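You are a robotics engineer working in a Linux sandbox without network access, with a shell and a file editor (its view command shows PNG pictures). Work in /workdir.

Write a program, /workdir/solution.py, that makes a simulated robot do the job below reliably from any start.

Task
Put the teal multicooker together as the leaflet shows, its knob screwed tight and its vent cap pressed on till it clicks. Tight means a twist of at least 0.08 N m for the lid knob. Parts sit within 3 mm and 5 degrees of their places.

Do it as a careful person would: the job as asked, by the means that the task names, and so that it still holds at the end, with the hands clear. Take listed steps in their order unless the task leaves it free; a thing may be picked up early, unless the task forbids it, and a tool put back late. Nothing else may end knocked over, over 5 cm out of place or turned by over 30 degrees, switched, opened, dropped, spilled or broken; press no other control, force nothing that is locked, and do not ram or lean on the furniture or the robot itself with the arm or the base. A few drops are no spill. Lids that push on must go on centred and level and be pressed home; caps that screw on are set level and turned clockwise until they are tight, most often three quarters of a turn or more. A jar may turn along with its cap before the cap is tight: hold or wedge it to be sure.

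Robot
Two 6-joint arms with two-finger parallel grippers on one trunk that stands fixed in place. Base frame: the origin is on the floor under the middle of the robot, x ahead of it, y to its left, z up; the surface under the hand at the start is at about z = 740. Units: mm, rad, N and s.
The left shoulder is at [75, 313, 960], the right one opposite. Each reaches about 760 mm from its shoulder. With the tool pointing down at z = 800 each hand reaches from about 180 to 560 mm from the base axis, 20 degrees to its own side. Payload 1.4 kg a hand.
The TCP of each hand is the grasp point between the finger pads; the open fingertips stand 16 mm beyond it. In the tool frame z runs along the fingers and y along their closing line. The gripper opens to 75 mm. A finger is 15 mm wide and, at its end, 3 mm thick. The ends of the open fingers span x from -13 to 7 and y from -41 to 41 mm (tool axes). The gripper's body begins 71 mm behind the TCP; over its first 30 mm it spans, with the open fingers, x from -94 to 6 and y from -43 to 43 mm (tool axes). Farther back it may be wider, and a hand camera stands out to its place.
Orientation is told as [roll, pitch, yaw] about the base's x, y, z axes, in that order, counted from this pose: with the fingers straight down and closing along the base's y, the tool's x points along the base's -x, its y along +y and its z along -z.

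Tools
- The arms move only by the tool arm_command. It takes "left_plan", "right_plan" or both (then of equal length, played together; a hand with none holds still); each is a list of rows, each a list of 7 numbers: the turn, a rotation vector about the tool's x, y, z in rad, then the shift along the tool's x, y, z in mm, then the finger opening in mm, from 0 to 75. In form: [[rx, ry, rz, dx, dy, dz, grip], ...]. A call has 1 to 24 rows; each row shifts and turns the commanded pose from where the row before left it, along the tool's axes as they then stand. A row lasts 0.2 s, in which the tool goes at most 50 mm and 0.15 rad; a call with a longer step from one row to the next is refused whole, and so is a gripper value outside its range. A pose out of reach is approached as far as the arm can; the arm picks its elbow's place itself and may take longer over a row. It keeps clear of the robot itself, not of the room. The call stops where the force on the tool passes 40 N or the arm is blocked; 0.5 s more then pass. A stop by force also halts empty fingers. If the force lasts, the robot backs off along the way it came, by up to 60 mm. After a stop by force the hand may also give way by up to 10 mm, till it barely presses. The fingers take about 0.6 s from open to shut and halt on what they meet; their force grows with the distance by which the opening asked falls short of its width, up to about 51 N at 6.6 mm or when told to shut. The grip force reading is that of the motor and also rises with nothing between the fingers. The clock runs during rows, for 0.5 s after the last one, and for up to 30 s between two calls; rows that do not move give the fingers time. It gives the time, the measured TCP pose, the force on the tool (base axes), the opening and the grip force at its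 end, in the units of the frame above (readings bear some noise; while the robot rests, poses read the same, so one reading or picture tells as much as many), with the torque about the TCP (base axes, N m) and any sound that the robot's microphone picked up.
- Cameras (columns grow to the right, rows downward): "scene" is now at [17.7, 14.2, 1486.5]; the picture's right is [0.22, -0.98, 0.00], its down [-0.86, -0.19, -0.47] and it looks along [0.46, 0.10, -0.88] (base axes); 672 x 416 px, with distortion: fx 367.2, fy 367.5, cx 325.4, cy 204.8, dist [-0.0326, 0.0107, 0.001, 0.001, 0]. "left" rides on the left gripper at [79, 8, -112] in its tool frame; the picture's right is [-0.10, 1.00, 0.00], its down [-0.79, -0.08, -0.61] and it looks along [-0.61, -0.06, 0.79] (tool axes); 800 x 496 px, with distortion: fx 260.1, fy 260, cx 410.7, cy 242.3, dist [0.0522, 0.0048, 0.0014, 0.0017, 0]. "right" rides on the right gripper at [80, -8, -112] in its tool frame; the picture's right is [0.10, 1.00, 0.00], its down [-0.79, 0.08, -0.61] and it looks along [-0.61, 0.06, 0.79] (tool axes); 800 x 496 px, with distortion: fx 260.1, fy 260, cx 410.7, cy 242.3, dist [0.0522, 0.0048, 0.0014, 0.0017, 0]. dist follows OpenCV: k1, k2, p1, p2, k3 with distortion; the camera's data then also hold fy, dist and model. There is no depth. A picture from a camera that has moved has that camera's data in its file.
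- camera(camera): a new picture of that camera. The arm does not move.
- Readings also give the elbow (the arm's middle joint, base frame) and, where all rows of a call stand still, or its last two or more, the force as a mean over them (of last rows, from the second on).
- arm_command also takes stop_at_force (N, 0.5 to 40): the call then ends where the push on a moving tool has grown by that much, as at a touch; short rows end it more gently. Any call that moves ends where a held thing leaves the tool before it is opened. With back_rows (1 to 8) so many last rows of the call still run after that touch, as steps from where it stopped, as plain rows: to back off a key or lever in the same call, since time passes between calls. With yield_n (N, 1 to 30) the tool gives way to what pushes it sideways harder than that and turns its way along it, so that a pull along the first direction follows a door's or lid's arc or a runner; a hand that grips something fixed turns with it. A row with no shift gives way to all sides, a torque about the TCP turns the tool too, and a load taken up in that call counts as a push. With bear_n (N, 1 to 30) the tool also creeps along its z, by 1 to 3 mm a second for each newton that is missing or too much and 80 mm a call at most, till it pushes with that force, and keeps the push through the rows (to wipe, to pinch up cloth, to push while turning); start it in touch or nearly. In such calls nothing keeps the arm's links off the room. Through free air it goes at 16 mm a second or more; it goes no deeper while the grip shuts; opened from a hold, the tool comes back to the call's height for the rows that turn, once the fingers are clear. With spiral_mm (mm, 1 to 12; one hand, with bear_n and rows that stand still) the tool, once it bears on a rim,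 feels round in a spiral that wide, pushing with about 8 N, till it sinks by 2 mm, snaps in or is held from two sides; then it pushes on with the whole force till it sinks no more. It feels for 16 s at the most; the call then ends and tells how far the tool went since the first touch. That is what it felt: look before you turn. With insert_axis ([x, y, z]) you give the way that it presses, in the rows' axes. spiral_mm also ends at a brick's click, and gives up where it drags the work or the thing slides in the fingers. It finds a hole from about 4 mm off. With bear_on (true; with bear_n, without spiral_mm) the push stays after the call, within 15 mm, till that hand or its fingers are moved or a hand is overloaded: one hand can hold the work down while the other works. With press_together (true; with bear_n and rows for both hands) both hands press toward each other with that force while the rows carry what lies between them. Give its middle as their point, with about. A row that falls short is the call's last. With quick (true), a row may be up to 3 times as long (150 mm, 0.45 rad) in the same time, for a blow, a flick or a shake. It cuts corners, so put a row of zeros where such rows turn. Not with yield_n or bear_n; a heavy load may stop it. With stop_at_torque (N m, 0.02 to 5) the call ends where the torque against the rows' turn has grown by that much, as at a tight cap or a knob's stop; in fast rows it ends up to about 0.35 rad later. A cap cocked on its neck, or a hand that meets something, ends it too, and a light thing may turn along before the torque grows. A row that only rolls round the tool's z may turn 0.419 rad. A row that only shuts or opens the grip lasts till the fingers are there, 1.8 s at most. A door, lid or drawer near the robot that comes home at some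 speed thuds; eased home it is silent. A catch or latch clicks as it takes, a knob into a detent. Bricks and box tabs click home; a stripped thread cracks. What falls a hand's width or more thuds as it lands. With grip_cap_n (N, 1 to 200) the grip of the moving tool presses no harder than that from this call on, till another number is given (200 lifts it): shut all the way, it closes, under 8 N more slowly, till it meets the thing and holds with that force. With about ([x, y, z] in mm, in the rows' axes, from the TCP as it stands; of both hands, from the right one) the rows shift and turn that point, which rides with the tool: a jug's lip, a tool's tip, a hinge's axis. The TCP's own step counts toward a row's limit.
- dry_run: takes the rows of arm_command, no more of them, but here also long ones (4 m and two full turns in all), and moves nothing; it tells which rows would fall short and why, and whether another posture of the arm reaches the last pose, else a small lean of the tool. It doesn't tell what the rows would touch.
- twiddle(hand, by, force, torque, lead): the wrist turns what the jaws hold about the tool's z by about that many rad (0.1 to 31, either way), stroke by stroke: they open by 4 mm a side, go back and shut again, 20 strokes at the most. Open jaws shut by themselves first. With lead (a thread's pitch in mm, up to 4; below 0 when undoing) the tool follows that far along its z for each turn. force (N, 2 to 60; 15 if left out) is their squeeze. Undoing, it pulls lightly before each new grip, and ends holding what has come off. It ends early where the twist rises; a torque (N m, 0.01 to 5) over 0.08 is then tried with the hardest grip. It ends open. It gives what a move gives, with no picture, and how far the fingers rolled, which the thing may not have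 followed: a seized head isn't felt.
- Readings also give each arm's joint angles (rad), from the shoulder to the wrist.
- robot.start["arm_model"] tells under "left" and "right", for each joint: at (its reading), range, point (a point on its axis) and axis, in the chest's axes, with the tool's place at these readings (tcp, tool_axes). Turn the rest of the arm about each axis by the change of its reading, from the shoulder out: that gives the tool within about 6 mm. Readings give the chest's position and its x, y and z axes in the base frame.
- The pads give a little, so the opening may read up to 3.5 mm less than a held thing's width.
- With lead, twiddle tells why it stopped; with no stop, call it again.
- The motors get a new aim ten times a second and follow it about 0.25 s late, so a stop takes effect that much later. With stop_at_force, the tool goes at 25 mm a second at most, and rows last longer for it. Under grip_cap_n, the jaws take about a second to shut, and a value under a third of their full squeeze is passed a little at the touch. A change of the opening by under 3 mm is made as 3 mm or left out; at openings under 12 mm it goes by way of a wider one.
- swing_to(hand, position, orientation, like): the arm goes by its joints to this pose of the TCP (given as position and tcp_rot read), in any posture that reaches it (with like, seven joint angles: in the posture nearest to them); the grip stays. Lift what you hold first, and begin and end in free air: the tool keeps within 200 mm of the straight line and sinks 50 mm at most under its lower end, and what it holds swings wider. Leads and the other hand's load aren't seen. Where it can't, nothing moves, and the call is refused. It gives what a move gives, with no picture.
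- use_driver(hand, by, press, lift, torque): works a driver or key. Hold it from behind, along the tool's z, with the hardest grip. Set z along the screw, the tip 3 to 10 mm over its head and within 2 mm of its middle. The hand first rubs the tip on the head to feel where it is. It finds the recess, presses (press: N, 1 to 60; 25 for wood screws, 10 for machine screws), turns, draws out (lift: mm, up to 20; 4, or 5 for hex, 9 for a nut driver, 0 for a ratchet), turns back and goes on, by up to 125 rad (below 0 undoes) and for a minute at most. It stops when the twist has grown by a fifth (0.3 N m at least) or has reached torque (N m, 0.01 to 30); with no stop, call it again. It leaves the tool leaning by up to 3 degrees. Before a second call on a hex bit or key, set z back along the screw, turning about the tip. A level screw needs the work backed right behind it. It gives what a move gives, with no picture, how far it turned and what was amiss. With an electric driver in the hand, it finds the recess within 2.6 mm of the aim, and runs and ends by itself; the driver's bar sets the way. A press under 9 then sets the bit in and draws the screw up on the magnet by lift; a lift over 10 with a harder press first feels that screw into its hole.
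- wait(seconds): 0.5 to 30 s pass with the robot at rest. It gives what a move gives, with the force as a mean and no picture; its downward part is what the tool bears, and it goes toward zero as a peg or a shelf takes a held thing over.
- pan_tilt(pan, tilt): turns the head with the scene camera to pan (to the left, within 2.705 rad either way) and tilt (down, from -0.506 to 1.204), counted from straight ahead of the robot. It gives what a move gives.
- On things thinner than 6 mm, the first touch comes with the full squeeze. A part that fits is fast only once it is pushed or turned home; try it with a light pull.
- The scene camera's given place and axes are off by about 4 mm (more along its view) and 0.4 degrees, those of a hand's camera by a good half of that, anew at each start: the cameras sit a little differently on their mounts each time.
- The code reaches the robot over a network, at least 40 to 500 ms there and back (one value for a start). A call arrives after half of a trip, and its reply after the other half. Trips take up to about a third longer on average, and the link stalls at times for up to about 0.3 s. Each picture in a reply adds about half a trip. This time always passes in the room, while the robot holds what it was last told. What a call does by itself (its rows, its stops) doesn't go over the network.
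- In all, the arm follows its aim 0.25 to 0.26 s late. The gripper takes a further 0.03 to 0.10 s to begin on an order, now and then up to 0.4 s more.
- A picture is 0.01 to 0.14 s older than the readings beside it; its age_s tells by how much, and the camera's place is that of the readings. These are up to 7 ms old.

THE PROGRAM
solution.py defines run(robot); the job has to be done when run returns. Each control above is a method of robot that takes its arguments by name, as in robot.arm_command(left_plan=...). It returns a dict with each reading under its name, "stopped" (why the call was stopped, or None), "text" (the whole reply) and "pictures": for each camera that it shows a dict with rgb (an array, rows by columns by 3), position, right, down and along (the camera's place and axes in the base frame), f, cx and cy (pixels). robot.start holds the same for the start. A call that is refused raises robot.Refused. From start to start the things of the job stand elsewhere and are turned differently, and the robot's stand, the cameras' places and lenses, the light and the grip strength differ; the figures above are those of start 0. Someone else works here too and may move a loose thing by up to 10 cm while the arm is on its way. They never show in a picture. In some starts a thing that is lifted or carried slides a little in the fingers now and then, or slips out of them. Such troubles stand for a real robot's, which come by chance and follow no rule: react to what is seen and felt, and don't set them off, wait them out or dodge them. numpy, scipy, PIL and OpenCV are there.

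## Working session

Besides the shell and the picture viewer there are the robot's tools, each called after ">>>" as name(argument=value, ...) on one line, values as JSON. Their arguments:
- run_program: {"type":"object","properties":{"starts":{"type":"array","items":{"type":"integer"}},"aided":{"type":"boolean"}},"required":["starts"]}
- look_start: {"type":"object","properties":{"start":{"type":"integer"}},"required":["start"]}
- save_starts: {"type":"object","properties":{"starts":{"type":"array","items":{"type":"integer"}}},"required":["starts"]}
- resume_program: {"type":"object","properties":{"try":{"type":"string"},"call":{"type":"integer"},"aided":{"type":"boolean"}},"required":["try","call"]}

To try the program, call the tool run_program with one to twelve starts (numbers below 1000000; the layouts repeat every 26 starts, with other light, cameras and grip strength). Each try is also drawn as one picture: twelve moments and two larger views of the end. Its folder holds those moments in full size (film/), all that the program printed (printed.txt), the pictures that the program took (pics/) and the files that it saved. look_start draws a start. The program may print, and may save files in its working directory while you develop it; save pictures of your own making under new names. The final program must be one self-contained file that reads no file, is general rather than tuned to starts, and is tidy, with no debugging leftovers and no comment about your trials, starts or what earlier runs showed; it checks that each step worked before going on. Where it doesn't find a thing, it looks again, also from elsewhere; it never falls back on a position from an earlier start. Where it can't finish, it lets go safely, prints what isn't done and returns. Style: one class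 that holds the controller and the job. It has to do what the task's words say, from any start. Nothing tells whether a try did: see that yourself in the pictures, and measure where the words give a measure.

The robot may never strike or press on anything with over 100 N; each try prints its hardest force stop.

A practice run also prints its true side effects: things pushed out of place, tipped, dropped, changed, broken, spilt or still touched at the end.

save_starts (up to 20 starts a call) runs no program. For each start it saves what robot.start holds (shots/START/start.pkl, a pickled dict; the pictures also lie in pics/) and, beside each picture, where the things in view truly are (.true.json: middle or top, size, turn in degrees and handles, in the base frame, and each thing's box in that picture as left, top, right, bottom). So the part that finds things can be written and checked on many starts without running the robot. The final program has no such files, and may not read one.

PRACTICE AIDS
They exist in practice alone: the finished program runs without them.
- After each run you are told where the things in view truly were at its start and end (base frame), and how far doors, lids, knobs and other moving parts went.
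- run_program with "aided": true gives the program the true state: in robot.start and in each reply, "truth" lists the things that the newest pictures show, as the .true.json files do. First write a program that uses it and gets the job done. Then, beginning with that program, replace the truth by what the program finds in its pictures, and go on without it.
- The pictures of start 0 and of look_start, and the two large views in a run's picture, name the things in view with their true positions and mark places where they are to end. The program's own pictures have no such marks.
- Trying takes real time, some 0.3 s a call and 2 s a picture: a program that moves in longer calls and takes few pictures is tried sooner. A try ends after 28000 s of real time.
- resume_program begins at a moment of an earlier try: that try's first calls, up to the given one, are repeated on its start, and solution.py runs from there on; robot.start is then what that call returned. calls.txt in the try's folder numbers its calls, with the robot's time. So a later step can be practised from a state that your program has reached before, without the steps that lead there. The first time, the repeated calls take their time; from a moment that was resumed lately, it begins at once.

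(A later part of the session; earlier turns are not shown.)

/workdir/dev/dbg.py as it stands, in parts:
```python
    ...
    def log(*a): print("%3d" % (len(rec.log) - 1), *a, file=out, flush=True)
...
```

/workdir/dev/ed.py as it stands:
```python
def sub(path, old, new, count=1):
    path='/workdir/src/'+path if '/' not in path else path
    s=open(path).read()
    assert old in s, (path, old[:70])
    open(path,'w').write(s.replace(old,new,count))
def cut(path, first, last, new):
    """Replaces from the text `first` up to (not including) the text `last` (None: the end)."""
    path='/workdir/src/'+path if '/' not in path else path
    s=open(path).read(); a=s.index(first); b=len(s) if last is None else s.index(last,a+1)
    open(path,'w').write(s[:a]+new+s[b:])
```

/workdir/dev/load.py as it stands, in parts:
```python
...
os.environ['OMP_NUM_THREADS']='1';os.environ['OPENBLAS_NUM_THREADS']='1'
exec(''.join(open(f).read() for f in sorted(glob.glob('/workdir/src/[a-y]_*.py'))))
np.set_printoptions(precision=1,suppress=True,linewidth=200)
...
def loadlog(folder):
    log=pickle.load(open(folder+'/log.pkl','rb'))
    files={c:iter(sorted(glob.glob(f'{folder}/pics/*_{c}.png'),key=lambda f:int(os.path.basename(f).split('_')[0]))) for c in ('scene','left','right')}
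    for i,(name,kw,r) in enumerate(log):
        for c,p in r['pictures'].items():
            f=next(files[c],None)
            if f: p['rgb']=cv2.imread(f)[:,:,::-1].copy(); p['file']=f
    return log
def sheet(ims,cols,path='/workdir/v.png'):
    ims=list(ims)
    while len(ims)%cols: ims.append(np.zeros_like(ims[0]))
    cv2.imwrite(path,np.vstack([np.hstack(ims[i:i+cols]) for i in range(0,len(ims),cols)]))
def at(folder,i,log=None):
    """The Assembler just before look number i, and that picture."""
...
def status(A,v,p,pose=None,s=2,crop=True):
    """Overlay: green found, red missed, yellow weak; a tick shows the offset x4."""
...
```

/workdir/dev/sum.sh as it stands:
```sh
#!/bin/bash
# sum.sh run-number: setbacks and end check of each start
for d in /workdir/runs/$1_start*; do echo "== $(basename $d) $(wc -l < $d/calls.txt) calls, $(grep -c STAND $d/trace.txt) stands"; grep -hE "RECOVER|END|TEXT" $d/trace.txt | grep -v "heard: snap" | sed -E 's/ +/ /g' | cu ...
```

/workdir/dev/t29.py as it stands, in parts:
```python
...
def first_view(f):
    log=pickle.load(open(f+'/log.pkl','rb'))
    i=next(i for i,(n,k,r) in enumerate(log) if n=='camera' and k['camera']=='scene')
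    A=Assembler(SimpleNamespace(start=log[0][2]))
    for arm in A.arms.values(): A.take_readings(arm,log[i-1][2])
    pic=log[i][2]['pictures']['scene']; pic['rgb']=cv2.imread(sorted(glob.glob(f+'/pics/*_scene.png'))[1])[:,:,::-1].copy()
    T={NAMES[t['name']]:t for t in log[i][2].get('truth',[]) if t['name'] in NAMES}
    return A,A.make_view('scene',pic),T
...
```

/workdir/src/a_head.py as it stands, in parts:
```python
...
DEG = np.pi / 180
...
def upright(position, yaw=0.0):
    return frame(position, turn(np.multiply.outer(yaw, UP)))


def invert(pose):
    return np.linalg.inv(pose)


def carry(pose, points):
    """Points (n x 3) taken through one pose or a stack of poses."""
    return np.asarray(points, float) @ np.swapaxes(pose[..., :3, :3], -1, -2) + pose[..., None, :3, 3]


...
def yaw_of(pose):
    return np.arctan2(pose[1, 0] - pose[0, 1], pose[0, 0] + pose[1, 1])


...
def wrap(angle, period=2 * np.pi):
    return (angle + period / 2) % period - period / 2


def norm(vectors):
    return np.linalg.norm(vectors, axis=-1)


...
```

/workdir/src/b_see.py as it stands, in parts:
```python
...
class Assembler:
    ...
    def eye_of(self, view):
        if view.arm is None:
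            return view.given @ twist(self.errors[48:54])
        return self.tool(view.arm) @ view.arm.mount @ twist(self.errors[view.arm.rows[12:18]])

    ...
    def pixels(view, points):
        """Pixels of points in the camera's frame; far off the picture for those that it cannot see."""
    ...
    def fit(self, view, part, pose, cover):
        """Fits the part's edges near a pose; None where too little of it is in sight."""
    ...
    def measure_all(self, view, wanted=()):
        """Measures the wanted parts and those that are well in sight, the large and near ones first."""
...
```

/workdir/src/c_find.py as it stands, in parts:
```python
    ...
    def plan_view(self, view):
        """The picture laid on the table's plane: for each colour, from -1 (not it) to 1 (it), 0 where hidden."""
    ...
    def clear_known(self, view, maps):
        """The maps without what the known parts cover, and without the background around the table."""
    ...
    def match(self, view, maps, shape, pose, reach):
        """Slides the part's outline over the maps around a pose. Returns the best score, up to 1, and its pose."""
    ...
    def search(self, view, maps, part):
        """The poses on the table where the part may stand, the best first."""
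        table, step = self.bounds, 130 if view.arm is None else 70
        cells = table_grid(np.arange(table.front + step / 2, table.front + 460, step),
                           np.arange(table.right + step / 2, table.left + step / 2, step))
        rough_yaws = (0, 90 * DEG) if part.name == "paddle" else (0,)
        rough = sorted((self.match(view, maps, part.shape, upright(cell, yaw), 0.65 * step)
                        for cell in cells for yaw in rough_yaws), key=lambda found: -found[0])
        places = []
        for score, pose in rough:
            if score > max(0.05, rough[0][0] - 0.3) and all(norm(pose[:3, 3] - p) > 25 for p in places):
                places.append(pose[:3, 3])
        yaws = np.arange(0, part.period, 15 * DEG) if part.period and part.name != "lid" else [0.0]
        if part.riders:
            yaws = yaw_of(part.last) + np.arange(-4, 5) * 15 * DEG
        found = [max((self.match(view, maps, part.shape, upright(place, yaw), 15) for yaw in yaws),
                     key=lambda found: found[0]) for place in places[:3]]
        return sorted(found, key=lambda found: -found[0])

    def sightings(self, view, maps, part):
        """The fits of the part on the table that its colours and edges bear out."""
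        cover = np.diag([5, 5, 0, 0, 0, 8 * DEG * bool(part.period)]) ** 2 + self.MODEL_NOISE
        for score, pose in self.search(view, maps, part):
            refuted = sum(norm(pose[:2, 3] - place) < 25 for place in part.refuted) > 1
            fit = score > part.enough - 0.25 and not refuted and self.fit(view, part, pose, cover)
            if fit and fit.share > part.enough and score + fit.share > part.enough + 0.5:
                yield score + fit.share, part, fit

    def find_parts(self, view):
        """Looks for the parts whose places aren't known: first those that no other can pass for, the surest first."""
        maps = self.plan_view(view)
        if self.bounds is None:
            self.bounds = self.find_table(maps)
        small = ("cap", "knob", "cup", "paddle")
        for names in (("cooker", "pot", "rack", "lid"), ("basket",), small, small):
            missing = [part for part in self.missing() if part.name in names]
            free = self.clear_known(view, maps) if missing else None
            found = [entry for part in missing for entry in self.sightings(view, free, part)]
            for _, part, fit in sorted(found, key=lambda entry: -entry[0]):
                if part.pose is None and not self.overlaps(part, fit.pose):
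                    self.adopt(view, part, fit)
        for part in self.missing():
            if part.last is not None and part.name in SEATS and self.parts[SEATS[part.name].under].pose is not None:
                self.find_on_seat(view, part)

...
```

>>> run_program(starts=[244,229,261,263,264,266,268,272,275,277,280,284], aided=true)

```text
start 244: the program ran to its end; ended at 1134 s after 647 calls; force stops 0; side effects: none; picture: runs/044_start244/film.png
truly, at the start (base frame, mm): mini multicooker middle [569.0, 118.0, 792.0], turned -85.0 degrees; inner pot middle [366.0, 197.0, 782.0], turned -123.0 degrees; steam rack middle [594.0, -102.0, 765.0], turned -83.0 degrees; steamer basket middle [531.0, 399.0, 763.0], turned -71.0 degrees; steel lid middle [386.0, -114.0, 763.0], turned -97.0 degrees; drip cup middle [680.0, 502.0, 766.0], turned 133.0 degrees; rice paddle middle [419.0, 526.0, 807.0], turned -137.0 degrees; vent cap middle [516.0, -199.0, 749.0], turned 85.0 degrees; lid knob middle [479.0, -252.0, 755.0], turned 64.0 degrees
truly, at the end (base frame, mm): mini multicooker middle [492.0, 92.0, 792.0], turned 45.0 degrees; inner pot middle [489.0, 93.0, 822.0], turned -107.0 degrees; steamer basket middle [489.0, 94.0, 870.0], turned -102.0 degrees; steel lid middle [489.0, 95.0, 909.0], turned 45.0 degrees; drip cup middle [416.0, 21.0, 801.0], turned 135.0 degrees; rice paddle middle [565.0, 167.0, 842.0], turned 45.0 degrees; vent cap middle [519.0, 125.0, 913.0], turned 93.0 degrees; lid knob middle [489.0, 95.0, 935.0], turned 72.0 degrees
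The multicooker is together.

start 229: the program ran to its end; ended at 816 s after 516 calls; force stops 0; side effects: none; picture: runs/044_start229/film.png
truly, at the start (base frame, mm): mini multicooker middle [474.0, 72.0, 792.0], turned -3.0 degrees; inner pot middle [382.0, 261.0, 782.0], turned 11.0 degrees; steam rack middle [611.0, -211.0, 765.0], turned -85.0 degrees; steamer basket middle [561.0, 304.0, 763.0], turned -88.0 degrees; steel lid middle [426.0, -199.0, 763.0], turned -55.0 degrees; drip cup middle [376.0, 453.0, 766.0], turned -157.0 degrees; rice paddle middle [495.0, 418.0, 807.0], turned -124.0 degrees; vent cap middle [561.0, -83.0, 749.0], turned 52.0 degrees; lid knob middle [503.0, -333.0, 755.0], turned -17.0 degrees
truly, at the end (base frame, mm): mini multicooker middle [365.0, 21.0, 792.0], turned -105.0 degrees; inner pot middle [367.0, 19.0, 822.0], turned -4.0 degrees; steamer basket middle [368.0, 20.0, 870.0], turned -126.0 degrees; steel lid middle [367.0, 21.0, 909.0], turned -105.0 degrees; drip cup middle [395.0, 121.0, 801.0], turned 75.0 degrees; rice paddle middle [341.0, -80.0, 842.0], turned -105.0 degrees; vent cap middle [356.0, -20.0, 913.0], turned 113.0 degrees; lid knob middle [367.0, 21.0, 935.0], turned 28.0 degrees
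The multicooker is together.

start 261: the program ran to its end; ended at 983 s after 497 calls; force stops 0; side effects: none; picture: runs/044_start261/film.png
truly, at the start (base frame, mm): mini multicooker middle [500.0, 148.0, 792.0], turned 4.0 degrees; inner pot middle [425.0, 359.0, 782.0], turned -77.0 degrees; steam rack middle [635.0, -114.0, 765.0], turned -106.0 degrees; steamer basket middle [619.0, 361.0, 763.0], turned -35.0 degrees; steel lid middle [461.0, -156.0, 763.0], turned -16.0 degrees; drip cup middle [375.0, 493.0, 766.0], turned -80.0 degrees; rice paddle middle [443.0, 542.0, 807.0], turned 55.0 degrees; vent cap middle [680.0, 1.0, 749.0], turned 158.0 degrees; lid knob middle [514.0, -349.0, 755.0], turned -16.0 degrees
truly, at the end (base frame, mm): mini multicooker middle [411.0, 165.0, 792.0], turned -61.0 degrees; inner pot middle [412.0, 165.0, 822.0], turned -108.0 degrees; steamer basket middle [412.0, 165.0, 870.0], turned -93.0 degrees; steel lid middle [412.0, 165.0, 909.0], turned -61.0 degrees; drip cup middle [362.0, 256.0, 801.0], turned -150.0 degrees; rice paddle middle [465.0, 75.0, 842.0], turned 119.0 degrees; vent cap middle [433.0, 128.0, 913.0], turned -175.0 degrees; lid knob middle [412.0, 165.0, 935.0], turned 42.0 degrees
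The multicooker is together.

start 263: the program ran to its end; ended at 1040 s after 583 calls; force stops 0; side effects: none; picture: runs/044_start263/film.png
truly, at the start (base frame, mm): mini multicooker middle [525.0, 34.0, 792.0], turned -7.0 degrees; inner pot middle [431.0, 326.0, 782.0], turned 97.0 degrees; steam rack middle [618.0, -186.0, 765.0], turned -41.0 degrees; steamer basket middle [614.0, 289.0, 763.0], turned -124.0 degrees; steel lid middle [441.0, -186.0, 763.0], turned 176.0 degrees; drip cup middle [376.0, 202.0, 766.0], turned 64.0 degrees; rice paddle middle [471.0, 470.0, 807.0], turned 150.0 degrees; vent cap middle [579.0, -347.0, 749.0], turned 103.0 degrees; lid knob middle [523.0, -334.0, 755.0], turned -32.0 degrees
truly, at the end (base frame, mm): mini multicooker middle [421.0, 54.0, 792.0], turned 74.0 degrees; inner pot middle [418.0, 55.0, 822.0], turned 34.0 degrees; steamer basket middle [419.0, 55.0, 870.0], turned 175.0 degrees; steel lid middle [419.0, 54.0, 909.0], turned 75.0 degrees; drip cup middle [390.0, -45.0, 801.0], turned 74.0 degrees; rice paddle middle [449.0, 154.0, 842.0], turned 73.0 degrees; vent cap middle [430.0, 96.0, 913.0], turned 132.0 degrees; lid knob middle [419.0, 54.0, 935.0], turned 12.0 degrees
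Setback: the paddle isn't where it was.
The multicooker is together.

start 264: the program ran to its end; ended at 851 s after 495 calls; force stops 0; side effects: none; picture: runs/044_start264/film.png
truly, at the start (base frame, mm): mini multicooker middle [474.0, 136.0, 792.0], turned -10.0 degrees; inner pot middle [377.0, 372.0, 782.0], turned 8.0 degrees; steam rack middle [565.0, -176.0, 765.0], turned 76.0 degrees; steamer basket middle [559.0, 350.0, 763.0], turned -81.0 degrees; steel lid middle [371.0, -120.0, 763.0], turned 97.0 degrees; drip cup middle [438.0, 559.0, 766.0], turned 102.0 degrees; rice paddle middle [522.0, 559.0, 807.0], turned -94.0 degrees; vent cap middle [446.0, -258.0, 749.0], turned 84.0 degrees; lid knob middle [511.0, -332.0, 755.0], turned 2.0 degrees; rice cooker plug middle [574.0, 770.0, 963.0], turned 90.0 degrees
truly, at the end (base frame, mm): mini multicooker middle [365.0, 133.0, 792.0], turned -60.0 degrees; inner pot middle [366.0, 134.0, 822.0], turned -36.0 degrees; steamer basket middle [367.0, 135.0, 870.0], turned -140.0 degrees; steel lid middle [367.0, 135.0, 909.0], turned -61.0 degrees; drip cup middle [315.0, 224.0, 801.0], turned 30.0 degrees; rice paddle middle [419.0, 44.0, 842.0], turned -61.0 degrees; vent cap middle [388.0, 97.0, 913.0], turned 125.0 degrees; lid knob middle [367.0, 135.0, 935.0], turned 62.0 degrees
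The multicooker is together.

start 266: the program ran to its end; ended at 1020 s after 503 calls; force stops 0; side effects: none; picture: runs/044_start266/film.png
truly, at the start (base frame, mm): mini multicooker middle [396.0, 50.0, 792.0], turned -58.0 degrees; inner pot middle [310.0, 351.0, 782.0], turned -176.0 degrees; steam rack middle [538.0, -189.0, 765.0], turned -101.0 degrees; steamer basket middle [557.0, 305.0, 763.0], turned 92.0 degrees; steel lid middle [410.0, -375.0, 763.0], turned -128.0 degrees; drip cup middle [428.0, 472.0, 766.0], turned -67.0 degrees; rice paddle middle [613.0, 99.0, 807.0], turned 126.0 degrees; vent cap middle [432.0, -159.0, 749.0], turned 140.0 degrees; lid knob middle [591.0, -329.0, 755.0], turned 128.0 degrees; rice cooker cord middle [604.0, 688.0, 922.0]
truly, at the end (base frame, mm): mini multicooker middle [374.0, -21.0, 792.0], turned -59.0 degrees; inner pot middle [377.0, -21.0, 822.0], turned 60.0 degrees; steamer basket middle [377.0, -20.0, 870.0], turned 10.0 degrees; steel lid middle [376.0, -20.0, 909.0], turned -59.0 degrees; drip cup middle [324.0, 70.0, 801.0], turned -149.0 degrees; rice paddle middle [430.0, -108.0, 842.0], turned 121.0 degrees; vent cap middle [398.0, -57.0, 913.0], turned 98.0 degrees; lid knob middle [376.0, -20.0, 935.0], turned 174.0 degrees
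Setback: the cooker isn't where it was.
The multicooker is together.

start 268: the program ran to its end; ended at 1439 s after 717 calls; force stops 0; side effects: none; picture: runs/044_start268/film.png
truly, at the start (base frame, mm): mini multicooker middle [510.0, 110.0, 792.0], turned -92.0 degrees; inner pot middle [405.0, 363.0, 782.0], turned 143.0 degrees; steam rack middle [592.0, -111.0, 765.0], turned 69.0 degrees; steamer basket middle [579.0, 340.0, 763.0], turned -90.0 degrees; steel lid middle [381.0, -158.0, 763.0], turned -94.0 degrees; drip cup middle [504.0, 507.0, 766.0], turned 40.0 degrees; rice paddle middle [396.0, 548.0, 807.0], turned 48.0 degrees; vent cap middle [459.0, -291.0, 749.0], turned 135.0 degrees; lid knob middle [618.0, -243.0, 755.0], turned 91.0 degrees; rice cooker plug middle [574.0, 770.0, 963.0], turned 90.0 degrees
truly, at the end (base frame, mm): mini multicooker middle [395.0, 122.0, 792.0], turned -60.0 degrees; inner pot middle [398.0, 123.0, 822.0], turned 75.0 degrees; steamer basket middle [398.0, 125.0, 870.0], turned -120.0 degrees; steel lid middle [397.0, 126.0, 909.0], turned -61.0 degrees; drip cup middle [346.0, 214.0, 801.0], turned -61.0 degrees; rice paddle middle [449.0, 34.0, 842.0], turned 119.0 degrees; vent cap middle [418.0, 88.0, 913.0], turned 179.0 degrees; lid knob middle [397.0, 126.0, 935.0], turned 135.0 degrees
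Setback: the paddle can't be found.
Setback: the paddle can't be found.
Setback: the paddle isn't where it was.
Setback: the paddle isn't where it was.
The multicooker is together.

start 272: the program ran to its end; ended at 750 s after 502 calls; force stops 0; side effects: none; picture: runs/044_start272/film.png
truly, at the start (base frame, mm): mini multicooker middle [465.0, 29.0, 792.0], turned -174.0 degrees; inner pot middle [374.0, 329.0, 782.0], turned -106.0 degrees; steam rack middle [582.0, -163.0, 765.0], turned -93.0 degrees; steamer basket middle [595.0, 373.0, 763.0], turned 96.0 degrees; steel lid middle [399.0, -275.0, 763.0], turned -65.0 degrees; drip cup middle [414.0, 493.0, 766.0], turned -76.0 degrees; rice paddle middle [570.0, 201.0, 807.0], turned 10.0 degrees; vent cap middle [523.0, -265.0, 749.0], turned -171.0 degrees; lid knob middle [491.0, -411.0, 755.0], turned 75.0 degrees
truly, at the end (base frame, mm): mini multicooker middle [360.0, 89.0, 792.0], turned -61.0 degrees; inner pot middle [362.0, 90.0, 822.0], turned -141.0 degrees; steamer basket middle [362.0, 91.0, 870.0], turned 24.0 degrees; steel lid middle [362.0, 91.0, 909.0], turned -61.0 degrees; drip cup middle [313.0, 181.0, 801.0], turned -151.0 degrees; rice paddle middle [414.0, -1.0, 842.0], turned 118.0 degrees; vent cap middle [383.0, 54.0, 913.0], turned -111.0 degrees; lid knob middle [362.0, 91.0, 935.0], turned 135.0 degrees
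Setback: the pot isn't where it was.
The multicooker is together.

start 275: the program ran to its end; ended at 889 s after 499 calls; force stops 0; side effects: none; picture: runs/044_start275/film.png
truly, at the start (base frame, mm): mini multicooker middle [365.0, 81.0, 792.0], turned 29.0 degrees; inner pot middle [331.0, 441.0, 782.0], turned -14.0 degrees; steam rack middle [424.0, -164.0, 765.0], turned -91.0 degrees; steamer basket middle [549.0, 300.0, 763.0], turned -88.0 degrees; steel lid middle [431.0, -337.0, 763.0], turned 107.0 degrees; drip cup middle [456.0, 418.0, 766.0], turned -44.0 degrees; rice paddle middle [549.0, 419.0, 807.0], turned 67.0 degrees; vent cap middle [563.0, -297.0, 749.0], turned 6.0 degrees; lid knob middle [560.0, -13.0, 755.0], turned 78.0 degrees
truly, at the end (base frame, mm): mini multicooker middle [366.0, 140.0, 792.0], turned -60.0 degrees; inner pot middle [367.0, 140.0, 822.0], turned -110.0 degrees; steamer basket middle [368.0, 141.0, 870.0], turned -109.0 degrees; steel lid middle [367.0, 141.0, 909.0], turned -60.0 degrees; drip cup middle [317.0, 231.0, 801.0], turned -150.0 degrees; rice paddle middle [420.0, 51.0, 842.0], turned 120.0 degrees; vent cap middle [389.0, 104.0, 913.0], turned 65.0 degrees; lid knob middle [367.0, 141.0, 935.0], turned 122.0 degrees
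Setback: the cooker isn't where it was.
The multicooker is together.

start 277: the program ran to its end; ended at 896 s after 508 calls; force stops 0; side effects: none; picture: runs/044_start277/film.png
truly, at the start (base frame, mm): mini multicooker middle [438.0, 77.0, 792.0], turned 136.0 degrees; inner pot middle [367.0, 316.0, 782.0], turned -91.0 degrees; steam rack middle [538.0, -172.0, 765.0], turned -88.0 degrees; steamer basket middle [549.0, 347.0, 763.0], turned -125.0 degrees; steel lid middle [369.0, -274.0, 763.0], turned -167.0 degrees; drip cup middle [350.0, 515.0, 766.0], turned 151.0 degrees; rice paddle middle [286.0, 446.0, 807.0], turned -67.0 degrees; vent cap middle [410.0, -106.0, 749.0], turned -83.0 degrees; lid knob middle [509.0, -348.0, 755.0], turned -112.0 degrees; rice cooker cord middle [604.0, 738.0, 922.0]
truly, at the end (base frame, mm): mini multicooker middle [323.0, 41.0, 792.0], turned -120.0 degrees; inner pot middle [326.0, 39.0, 822.0], turned -125.0 degrees; steamer basket middle [326.0, 40.0, 870.0], turned 172.0 degrees; steel lid middle [325.0, 40.0, 909.0], turned -120.0 degrees; drip cup middle [377.0, 130.0, 801.0], turned -28.0 degrees; rice paddle middle [274.0, -51.0, 842.0], turned -120.0 degrees; vent cap middle [303.0, 2.0, 913.0], turned -50.0 degrees; lid knob middle [325.0, 40.0, 935.0], turned -67.0 degrees
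Setback: the cup isn't where it was.
The multicooker is together.

start 280: the program ran to its end; ended at 958 s after 500 calls; force stops 0; side effects: none; picture: runs/044_start280/film.png
truly, at the start (base frame, mm): mini multicooker middle [458.0, 129.0, 792.0], turned -165.0 degrees; inner pot middle [303.0, 395.0, 782.0], turned 166.0 degrees; steam rack middle [525.0, -85.0, 765.0], turned -81.0 degrees; steamer basket middle [540.0, 355.0, 763.0], turned -90.0 degrees; steel lid middle [367.0, -125.0, 763.0], turned 97.0 degrees; drip cup middle [423.0, 401.0, 766.0], turned 45.0 degrees; rice paddle middle [436.0, 307.0, 807.0], turned -8.0 degrees; vent cap middle [506.0, -243.0, 749.0], turned 67.0 degrees; lid knob middle [347.0, -273.0, 755.0], turned -12.0 degrees
truly, at the end (base frame, mm): mini multicooker middle [366.0, 135.0, 792.0], turned -60.0 degrees; inner pot middle [368.0, 135.0, 822.0], turned 72.0 degrees; steamer basket middle [368.0, 135.0, 870.0], turned -126.0 degrees; steel lid middle [369.0, 135.0, 909.0], turned -60.0 degrees; drip cup middle [317.0, 226.0, 801.0], turned -60.0 degrees; rice paddle middle [422.0, 46.0, 842.0], turned -60.0 degrees; vent cap middle [390.0, 97.0, 913.0], turned 124.0 degrees; lid knob middle [369.0, 135.0, 935.0], turned 1.0 degrees
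The multicooker is together.

start 284: the program ran to its end; ended at 1038 s after 512 calls; force stops 0; side effects: none; picture: runs/044_start284/film.png
truly, at the start (base frame, mm): mini multicooker middle [374.0, 136.0, 792.0], turned 174.0 degrees; inner pot middle [325.0, 350.0, 782.0], turned -97.0 degrees; steam rack middle [525.0, -72.0, 765.0], turned -91.0 degrees; steamer basket middle [507.0, 345.0, 763.0], turned 8.0 degrees; steel lid middle [301.0, -128.0, 763.0], turned 165.0 degrees; drip cup middle [574.0, 486.0, 766.0], turned -38.0 degrees; rice paddle middle [361.0, 518.0, 807.0], turned 134.0 degrees; vent cap middle [590.0, -182.0, 749.0], turned 117.0 degrees; lid knob middle [462.0, -237.0, 755.0], turned 35.0 degrees
truly, at the end (base frame, mm): mini multicooker middle [348.0, 109.0, 792.0], turned -76.0 degrees; inner pot middle [350.0, 109.0, 822.0], turned 178.0 degrees; steamer basket middle [351.0, 109.0, 870.0], turned -46.0 degrees; steel lid middle [350.0, 111.0, 909.0], turned -76.0 degrees; drip cup middle [326.0, 210.0, 801.0], turned -166.0 degrees; rice paddle middle [377.0, 9.0, 842.0], turned 104.0 degrees; vent cap middle [360.0, 69.0, 913.0], turned 174.0 degrees; lid knob middle [350.0, 111.0, 935.0], turned 92.0 degrees
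The multicooker is together.
```

```bash
cd /workdir; dev/sum.sh 044 150 8; grep -E "FOUND|FORGET|RECOVER|TAKE paddle|TABLE" runs/044_start268/trace.txt | cut -c1-140 | tail -32; grep -E "paddle|RECOVER" runs/044_start263/trace.txt | grep -v slide | cut -c1-170 | head -12
```

```text
== 044_start229 516 calls, 1 stands
516 END pot[1.4 +0] rac[1.7 +1] bas[0.7 +0] lid[0.8 +0 y+0] cap[1.3 +0] kno[0.8 +0] cup[0.7 +0 y+0] pad[0.5 +0 y+0]
== 044_start244 647 calls, 1 stands
647 END pot[1.5 +0] rac[2.2 +1] bas[1.3 +0] lid[1.7 +0 y+0] cap[1.9 +0] kno[1.7 +0] cup[1.0 +0 y+0] pad[1.3 +0 y+0]
== 044_start261 497 calls, 1 stands
497 END pot[1.7 +0] rac[2.2 +1] bas[1.7 +0] lid[1.7 +0 y+0] cap[1.2 +0] kno[1.7 +0] cup[1.4 +0 y+1] pad[1.4 +0 y+0]
== 044_start263 583 calls, 2 stands
533 RECOVER Setback: the paddle isn't where it was.
583 END pot[0.7 +0] rac[2.3 +1] bas[0.5 +0] lid[0.8 +0 y+0] cap[0.5 +0] kno[0.8 +0] cup[0.3 +0 y+0] pad[1.9 +0 y-1]
== 044_start264 495 calls, 1 stands
495 END pot[1.2 +0] rac[2.3 +1] bas[0.8 +0] lid[0.8 +0 y+0] cap[0.7 +0] kno[0.8 +0] cup[0.4 +0 y+0] pad[0.2 +0 y-1]
== 044_start266 503 calls, 0 stands
 6 RECOVER Setback: the cooker isn't where it was.
503 END pot[1.5 +0] rac[1.3 +1] bas[0.9 +0] lid[0.3 +0 y+0] cap[0.5 +0] kno[0.3 +0] cup[1.5 +0 y+0] pad[0.9 +0 y+0]
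== 044_start268 717 calls, 2 stands
581 RECOVER Setback: the paddle can't be found.
623 RECOVER Setback: the paddle can't be found.
635 RECOVER Setback: the paddle isn't where it was.
644 RECOVER Setback: the paddle isn't where it was.
717 END pot[0.9 +0] rac[1.4 +1] bas[1.9 +0] lid[2.8 +0 y+0] cap[2.2 +0] kno[2.8 +0] cup[1.1 +0 y-1] pad[0.8 +0 y+0]
== 044_start272 502 calls, 1 stands
 39 RECOVER Setback: the pot isn't where it was.
502 END pot[0.3 +0] rac[1.2 +1] bas[0.8 +0] lid[0.8 +0 y+0] cap[1.5 +0] kno[0.8 +0] cup[1.2 +0 y+0] pad[1.4 +0 y+0]
== 044_start275 499 calls, 1 stands
 6 RECOVER Setback: the cooker isn't where it was.
499 END pot[1.7 +0] rac[2.2 +1] bas[0.3 +0] lid[1.2 +0 y+0] cap[0.7 +0] kno[1.2 +0] cup[0.9 +0 y+0] pad[0.2 +0 y+0]
== 044_start277 508 calls, 2 stands
410 RECOVER Setback: the cup isn't where it was.
508 END pot[1.1 +0] rac[1.3 +1] bas[0.9 +0] lid[0.3 +0 y+0] cap[0.7 +0] kno[0.3 +0] cup[0.2 +0 y+2] pad[1.1 +0 y+0]
== 044_start280 500 calls, 1 stands
500 END pot[1.3 +0] rac[1.3 +1] bas[1.3 +0] lid[1.5 +0 y+0] cap[1.9 +0] kno[1.5 +0] cup[0.9 +0 y+0] pad[1.8 +0 y+0]
== 044_start284 512 calls, 1 stands
512 END pot[0.7 +0] rac[0.7 +1] bas[0.8 +0] lid[1.5 +0 y+0] cap[1.5 +0] kno[1.5 +0] cup[0.9 +0 y+0] pad[1.4 +0 y+0]
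  4 TABLE {'front': np.float64(262.5), 'right': np.float64(-442.5), 'left': np.float64(610.0)}
  4 FOUND scene rack [ 597.7 -119.2  740. ] yaw 0 share 0.97 [592.0, -111.0, 765.0]
  4 FOUND scene pot [407.6 364.1 740. ] yaw 0 share 0.93 [405.0, 363.0, 782.0]
  4 FOUND scene lid [ 382.3 -164.2  740. ] yaw 1 share 0.80 [381.0, -158.0, 763.0]
  4 FOUND scene cooker [514.7 103.9 740. ] yaw -92 share 0.87 [510.0, 110.0, 792.0]
  4 FOUND scene basket [581.7 340.4 740. ] yaw 0 share 0.84 [579.0, 340.0, 763.0]
  4 FOUND scene knob [ 620.5 -248.4  740. ] yaw 0 share 1.00 [618.0, -243.0, 755.0]
  4 FOUND scene cap [ 459.8 -297.3  740. ] yaw 0 share 0.99 [459.0, -291.0, 749.0]
  4 FOUND scene cup [504.6 508.2 740. ] yaw 44 share 0.99 [504.0, 507.0, 766.0]
581 RECOVER Setback: the paddle can't be found.
623 RECOVER Setback: the paddle can't be found.
626 FOUND scene paddle [699.   66.9 740. ] yaw 88 share 0.52 [396.0, 548.0, 807.0]
626 TAKE paddle left cost 9.3 heading 270 kind 0 tilt 60 spot None yaw 180 t 284
635 FORGET paddle
635 RECOVER Setback: the paddle isn't where it was.
639 FOUND scene paddle [698.8  67.  740. ] yaw 88 share 0.52 [396.0, 548.0, 807.0]
639 TAKE paddle left cost 11.3 heading 270 kind 0 tilt 60 spot None yaw 180 t 286
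644 FORGET paddle
644 RECOVER Setback: the paddle isn't where it was.
649 FOUND left paddle [398.1 542.4 740. ] yaw 132 share 0.51 [396.0, 548.0, 807.0]
649 TAKE paddle left cost 2.7 heading 270 kind 0 tilt 32 spot None yaw 180 t 293
654 TAKE paddle left cost 13.0 heading 270 kind 0 tilt 0 spot [372.5 420. ] yaw 120 t 296
681 TAKE paddle left cost 2.6 heading 270 kind 0 tilt 32 spot None yaw 180 t 300
  4 FOUND scene paddle [477.4 476.4 740. ] yaw 135 share 0.87 [471.0, 470.0, 807.0]
524 TAKE paddle left cost 2.3 heading 270 kind 0 tilt 32 spot None yaw 0 t 119
526 look left pad0.76  | paddle [472.1 475.1 740. ]  ERR [1.1 5.1 0.3] ttilt 0 dyaw 0
529 TAKE paddle left cost 2.4 heading 270 kind 0 tilt 32 spot None yaw 0 t 121
531 look left pad0.64  | paddle [471.8 475.4 740. ]  ERR [0.8 5.4 0.3] ttilt 0 dyaw 0
533 look left pad0.55  | paddle [471.8 475.4 740. ]  ERR [0.8 5.4 0.3] ttilt 0 dyaw 0
533 FORGET paddle
533 RECOVER Setback: the paddle isn't where it was.
536 FOUND scene paddle [470.6 474.6 740. ] yaw 135 share 0.85 [471.0, 470.0, 807.0]
536 TAKE paddle left cost 3.2 heading 270 kind 0 tilt 46 spot None yaw 0 t 123
538 look left pad0.72  | paddle [471.  474.2 740. ]  ERR [-0.   4.2  0.4] ttilt 0 dyaw -1
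541 TAKE paddle left cost 3.5 heading 270 kind 0 tilt 46 spot None yaw 0 t 124
```

```bash
cd /workdir && grep -E "CENTRED|TAKE lid" runs/044_start268/trace.txt | cut -c1-140; grep -E "look (left|right|scene)" runs/044_start268/trace.txt | awk '$1<50' | cut -c1-100; cat > dev/t57.py <<'E'
exec(open('/workdir/dev/load.py').read())
F='/workdir/runs/044_start268'; log=loadlog(F); ims=[]
for i in [int(a) for a in sys.argv[1:]]:
    A,v=at(F,i,log); A.measure_all(v); p=A.parts['paddle']; p.pose=None
    maps=A.plan_view(v)
    if A.bounds is None: A.find_parts(v); p.pose=None
    free=A.clear_known(v,maps); cover=np.diag([5,5,0,0,0,8*DEG])**2+A.MODEL_NOISE
    o=''
    for score,pose in A.search(v,free,p):
        f=A.fit(v,p,pose,cover); o+=' %s y%.0f %.2f/%.2f'%(pose[:2,3].round(),yaw_of(pose)/DEG,score,f.share if f else 0)
    T=upright((398,543,740),132*DEG)
    f=A.fit(v,p,T,cover); s=A.match(v,free,p.shape,T,15)[0]
    print(i,v.camera,o,'| at truth %.2f/%s'%(s,f and '%.2f'%f.share))
    if f:
        px=A.pixels(v,carry(invert(A.eye_of(v))@T,[p.shape.middle]))[0]
        im=status(A,v,p,f.pose,s=4,crop=False); im=cv2.copyMakeBorder(im,300,300,300,300,0); x,y=(px*4).astype(int).clip(0,[im.shape[1]-600,im.shape[0]-600]); ims.append(im[y:y+600,x+50:x+550])
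sheet(ims,3)
E
python3 dev/t57.py $(grep -E "look (left|scene)" runs/044_start268/trace.txt | awk '$1<45 || $1==649 {print $1}')
```

```text
162 CENTRED rack True [-0.5  0.5] true [-1.2  0.8] [-1.2 -0.2]
202 TAKE lid left cost 2.5 heading 330 kind 0 tilt 32 spot None yaw 0 t 141
209 TAKE lid left cost 1.4 heading 30 kind 0 tilt 32 spot None yaw 0 t 142
489 CENTRED lid False [ 2.1 -2.8] true [ 2.8 -2.2] [ 0.8 -0.2]
489 TAKE lid left cost 15.4 heading 60 kind 0 tilt 16 spot None yaw 30 t 179
502 CENTRED lid True [0.  1.1] true [-0.2  2.8] [ 0.8 -0.2]
716 CENTRED lid True [0.5 2.4] true [-0.2  2.8] [ 0.8 -0.2]
  4 look scene  
  6 look left coo0.86 pot0.84 bas0.81 lid0.84 rac0.95 cup0.99 
  9 look right coo0.83 lid0.85 rac0.98 bas0.73 kno0.99 
 12 look left coo0.75 lid0.78 bas0.68 rac0.98 
 15 look right coo0.62 lid0.90 rac0.98 
 18 look left coo0.83 pot0.91 bas0.89 
 21 look right lid0.85 rac0.97 kno0.99 
 25 look left lid0.89 rac0.94 
 30 look right coo0.91 pot0.76 bas0.76 cup0.91 
 34 look left pot0.92 bas0.87 cup0.99 
 37 look right kno0.97 
 40 look left coo0.81 pot0.99 lid0.88 rac0.99 
 43 look right coo0.83 lid0.87 rac0.98 bas0.57 
 46 look left coo0.93 lid0.88 rac0.94 kno1.00  | cooker [513.9 103.9 740. ]  ERR [ 1.3 -6.   2.4] tt
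 49 look left coo0.93 lid0.94 rac0.98 kno1.00  | cooker [513.9 103.9 740. ]  ERR [ 1.3 -6.   2.4] tt
4 scene  [620. 159.] y30 0.59/0.39 [620.  55.] y0 0.53/0.26 [620. 291.] y15 0.52/0.39 | at truth 0.43/0.62
6 left  [692. 207.] y75 0.41/0.34 [580.  -0.] y150 0.40/0.06 [567. 280.] y165 0.39/0.35 | at truth 0.40/0.48
12 left  [569. 184.] y45 0.36/0.16 [575. 280.] y0 0.35/0.24 [689. 185.] y90 0.34/0.39 | at truth 0.00/None
18 left  [610. 113.] y150 0.53/0.22 [612. 339.] y165 0.45/0.23 [665. 326.] y75 0.36/0.53 | at truth 0.00/None
25 left  [ 361. -440.] y0 0.27/0.10 [263. 214.] y45 0.27/0.05 [ 623. -440.] y30 0.25/0.09 | at truth 0.00/None
34 left  [280. 511.] y15 0.53/0.28 [311. 467.] y0 0.50/0.35 [610. 303.] y15 0.44/0.39 | at truth 0.25/0.46
40 left  [287. 350.] y90 0.51/0.25 [321. 415.] y120 0.41/0.10 [695.  12.] y90 0.36/0.54 | at truth 0.25/0.88
649 left  [705. 326.] y90 0.46/0.00 [571. -33.] y150 0.41/0.19 [695. 258.] y90 0.37/0.34 | at truth 0.38/0.47
```

View /workdir/v.png

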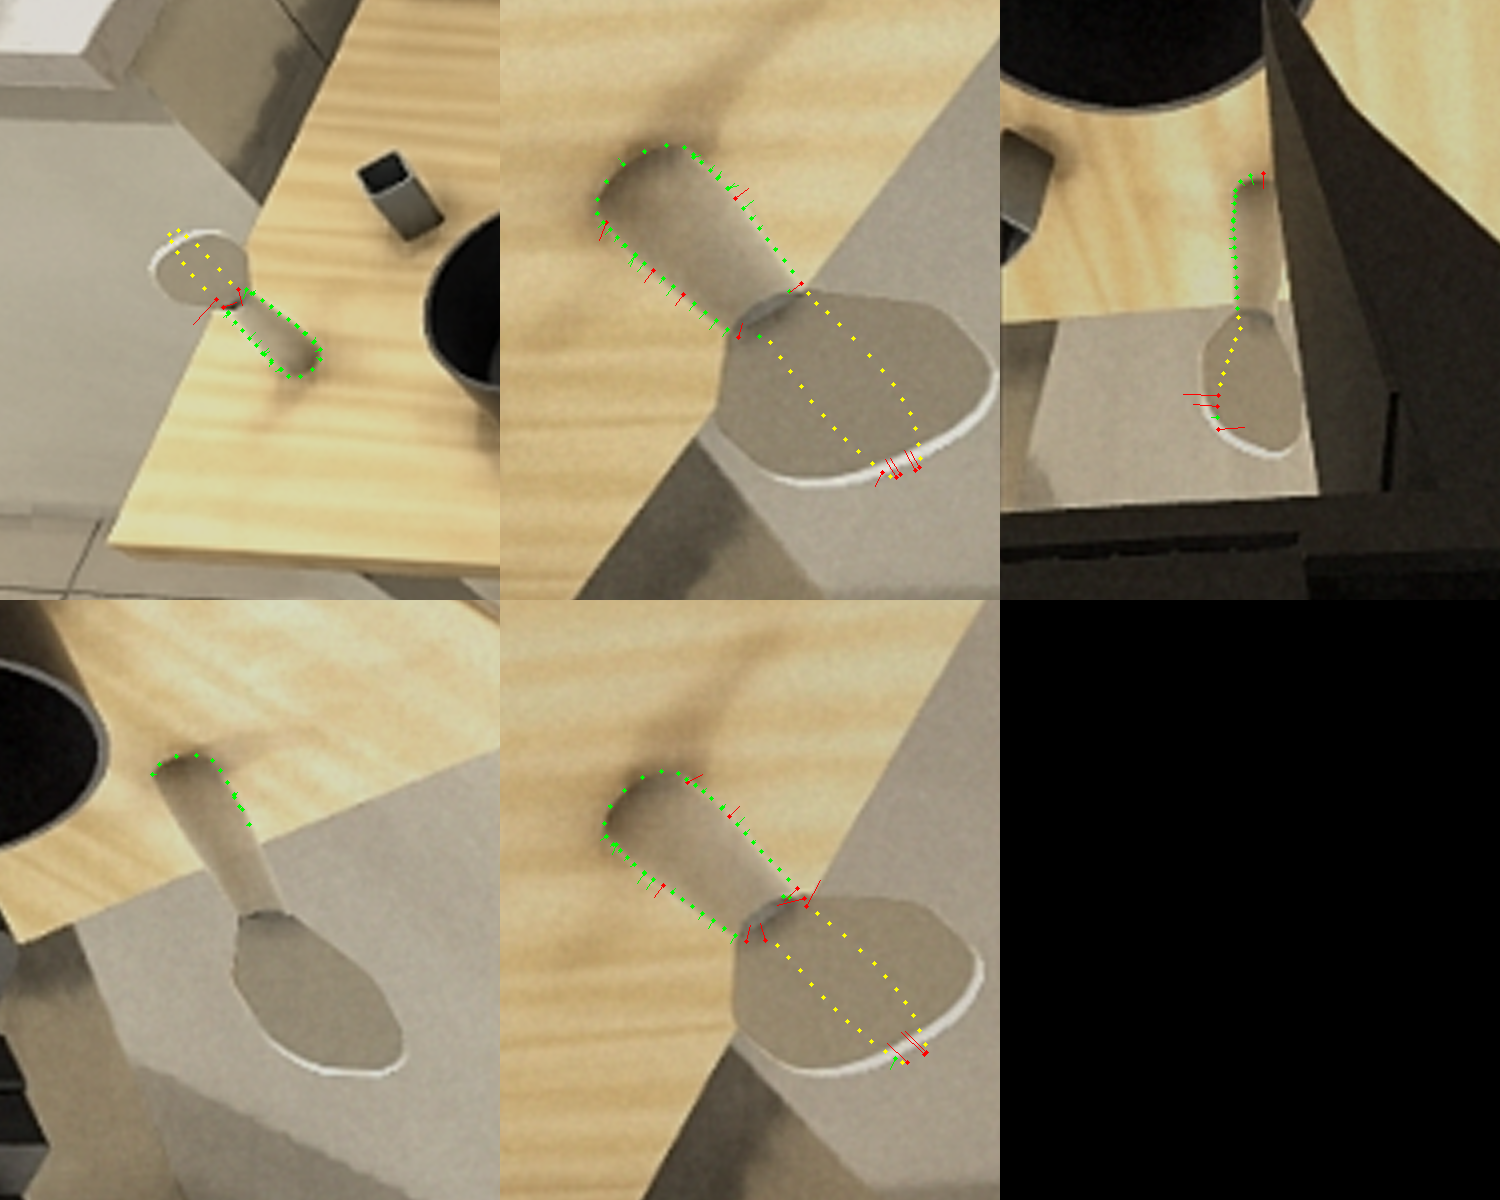

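```bash
cd /workdir && cp -r src dev/src_044 && python3 - <<'E'
exec(open('dev/ed.py').read())
sub('c_find.py','for place in places[:3]]','for place in places[:6 if part.name == "paddle" else 3]]')
cut('c_find.py','    def sightings(','    def find_parts(','''    def sightings(self, view, maps, part):
        """The fits of the part on the table that its colours and edges bear out. Against a pale background the
        colours don't tell how the paddle's blade is turned."""
        cover = np.diag([5, 5, 0, 0, 0, 8 * DEG * bool(part.period)]) ** 2 + self.MODEL_NOISE
        yaws = np.arange(6 if part.name == "paddle" else 1) * 30 * DEG
        for (score, pose), yaw in itertools.product(self.search(view, maps, part), yaws):
            refuted = sum(norm(pose[:2, 3] - place) < 25 for place in part.refuted) > 1
            likely = score > part.enough - 0.25 and not refuted
            fit = likely and self.fit(view, part, pose @ upright((0, 0, 0), yaw), cover)
            if fit and fit.share > part.enough and score + fit.share > part.enough + 0.5:
                yield score + fit.share, part, fit

''')
E
cat > dev/t58.py <<'E'
"""paddle finder on first surveys: best true and best false sighting"""
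__name__='x'
import sys
exec(open(sys.argv[1]).read())
for f in sys.argv[2:]:
    if not os.path.exists(f+'/log.pkl'): continue
    try: A,v,T=first_view(f)
    except Exception as e: continue
    if len(T)<7 or 'paddle' not in T: continue
    A.find_parts(v); p=A.parts['paddle']; c=T['paddle']['centre'][:2]
    res='missing' if p.pose is None else 'WRONG' if norm(p.pose[:2,3]-c)>22 else 'ok%+d'%(wrap(yaw_of(p.pose)-T['paddle']['yaw']*DEG,np.pi)/DEG)
    p.pose=None; S=list(A.sightings(v,A.clear_known(v,A.plan_view(v)),p))
    tr=[s for s,_,q in S if norm(q.pose[:2,3]-c)<22]; fa=[(round(s,2),round(q.share,2)) for s,_,q in S if norm(q.pose[:2,3]-c)>40]
    print(os.path.basename(f),res,'true %.2f'%max(tr,default=0),'false',max(fa,default=0),flush=True)
E
sed 's#/workdir/src/#/workdir/dev/src_044/#' dev/load.py > /tmp/load_old.py
D="$(ls -d runs/044_* runs/042_* runs/039_* runs/038_* runs/035_* runs/034_*)"
time (python3 dev/t58.py dev/t29.py $D > /tmp/new.txt & python3 dev/t58.py /tmp/t29_old.py $D > /tmp/old.txt; wait); paste /tmp/old.txt /tmp/new.txt | sed 's/np.float64//g' | awk '{print}' | cut -c1-150
```

```text
034_start105 ok-85 true 1.19 false 0	034_start105 ok-23 true 1.36 false 0
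034_start109 ok+9 true 1.74 false 0	034_start109 ok+9 true 1.74 false 0
034_start111 ok-2 true 1.62 false 0	034_start111 ok-2 true 1.62 false ((1.22), (0.67))
034_start114 ok+0 true 0.00 false 0	034_start114 ok+0 true 1.38 false 0
034_start127 WRONG true 0.00 false ((1.32), (0.62))	034_start127 WRONG true 0.00 false ((1.32), (0.61))
034_start139 ok+0 true 1.73 false 0	034_start139 ok+0 true 1.73 false 0
034_start148 ok+0 true 1.83 false ((1.09), (0.59))	034_start148 ok+0 true 1.83 false ((1.09), (0.6))
034_start154 ok+0 true 0.00 false 0	034_start154 ok+0 true 1.52 false 0
035_start114 ok+0 true 1.38 false 0	035_start114 ok+0 true 1.38 false 0
035_start148 ok+0 true 1.83 false ((1.09), (0.59))	035_start148 ok+0 true 1.83 false ((1.09), (0.59))
035_start160 ok+48 true 1.26 false 0	035_start160 ok+48 true 1.31 false 0
035_start162 ok-7 true 1.36 false 0	035_start162 ok-6 true 1.36 false 0
035_start164 missing true 0.00 false 0	035_start164 ok-78 true 1.32 false 0
035_start167 ok+0 true 1.82 false 0	035_start167 ok+0 true 1.82 false 0
035_start168 ok+0 true 1.67 false 0	035_start168 ok+0 true 1.67 false 0
035_start182 ok+0 true 1.71 false 0	035_start182 ok+0 true 1.71 false 0
035_start184 ok-67 true 1.28 false 0	035_start184 ok-67 true 1.31 false 0
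035_start185 ok-12 true 1.33 false 0	035_start185 ok-12 true 1.33 false 0
038_start160 ok+48 true 1.25 false 0	038_start160 ok+48 true 1.31 false 0
038_start162 ok-8 true 1.36 false 0	038_start162 ok+0 true 1.36 false 0
038_start167 ok+0 true 1.82 false 0	038_start167 ok+0 true 1.82 false 0
038_start185 ok-13 true 1.31 false 0	038_start185 ok-13 true 1.31 false 0
039_start209 ok+79 true 1.16 false 0	039_start209 ok-9 true 1.35 false 0
039_start221 ok+0 true 1.71 false 0	039_start221 ok+0 true 1.71 false 0
039_start222 ok+0 true 1.68 false 0	039_start222 ok+0 true 1.68 false 0
039_start223 ok-3 true 1.52 false 0	039_start223 ok-3 true 1.52 false 0
039_start224 ok-27 true 1.57 false 0	039_start224 ok-1 true 1.57 false 0
039_start225 ok-1 true 1.69 false 0	039_start225 ok-1 true 1.69 false 0
039_start227 missing true 0.00 false 0	039_start227 ok-1 true 1.16 false 0
039_start228 ok-51 true 1.45 false 0	039_start228 ok-21 true 1.56 false 0
039_start229 ok+2 true 1.55 false 0	039_start229 ok+2 true 1.55 false 0
039_start230 ok+0 true 1.75 false 0	039_start230 ok+0 true 1.75 false 0
039_start231 ok+0 true 0.00 false 0	039_start231 ok+0 true 0.00 false 0
039_start233 ok+3 true 1.67 false 0	039_start233 ok+3 true 1.67 false 0
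042_start241 ok+0 true 1.60 false 0	042_start241 ok+0 true 1.60 false 0
042_start243 ok+0 true 1.77 false 0	042_start243 ok+0 true 1.77 false 0
042_start244 ok+2 true 0.00 false 0	042_start244 ok+2 true 1.44 false 0
042_start247 ok-1 true 1.76 false 0	042_start247 ok-1 true 1.76 false 0
042_start250 ok-11 true 1.26 false 0	042_start250 ok+4 true 1.56 false 0
042_start251 ok-1 true 1.72 false 0	042_start251 ok+0 true 1.72 false 0
042_start254 ok-52 true 1.46 false 0	042_start254 ok+3 true 1.51 false 0
042_start255 ok+2 true 1.69 false 0	042_start255 ok+2 true 1.69 false 0
042_start256 ok+0 true 1.74 false 0	042_start256 ok+0 true 1.74 false 0
042_start257 missing true 1.28 false 0	042_start257 ok-4 true 1.31 false 0
044_start229 ok+1 true 1.58 false 0	044_start229 ok+1 true 1.58 false 0
044_start244 missing true 0.00 false 0	044_start244 ok-7 true 1.36 false 0
044_start261 ok+78 true 1.18 false 0	044_start261 ok+20 true 1.42 false 0
044_start263 ok-15 true 1.33 false 0	044_start263 ok-15 true 1.33 false 0
044_start264 ok+45 true 1.07 false 0	044_start264 ok-4 true 1.38 false ((1.07), (0.65))
044_start266 ok-6 true 1.45 false 0	044_start266 ok-1 true 1.46 false 0
044_start268 missing true 0.00 false 0	044_start268 missing true 0.00 false 0
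044_start272 ok+2 true 1.70 false 0	044_start272 ok+2 true 1.70 false 0
044_start275 ok-2 true 1.50 false 0	044_start275 ok-2 true 1.50 false 0
044_start277 ok+0 true 1.74 false 0	044_start277 ok+0 true 1.74 false 0
044_start280 ok-51 true 1.36 false 0	044_start280 ok+2 true 1.44 false ((1.11), (0.59))
044_start284 ok+0 true 0.00 false 0	044_start284 ok+0 true 1.43 false 0
real	4m26.124s
user	7m32.150s
sys	0m2.824s
```

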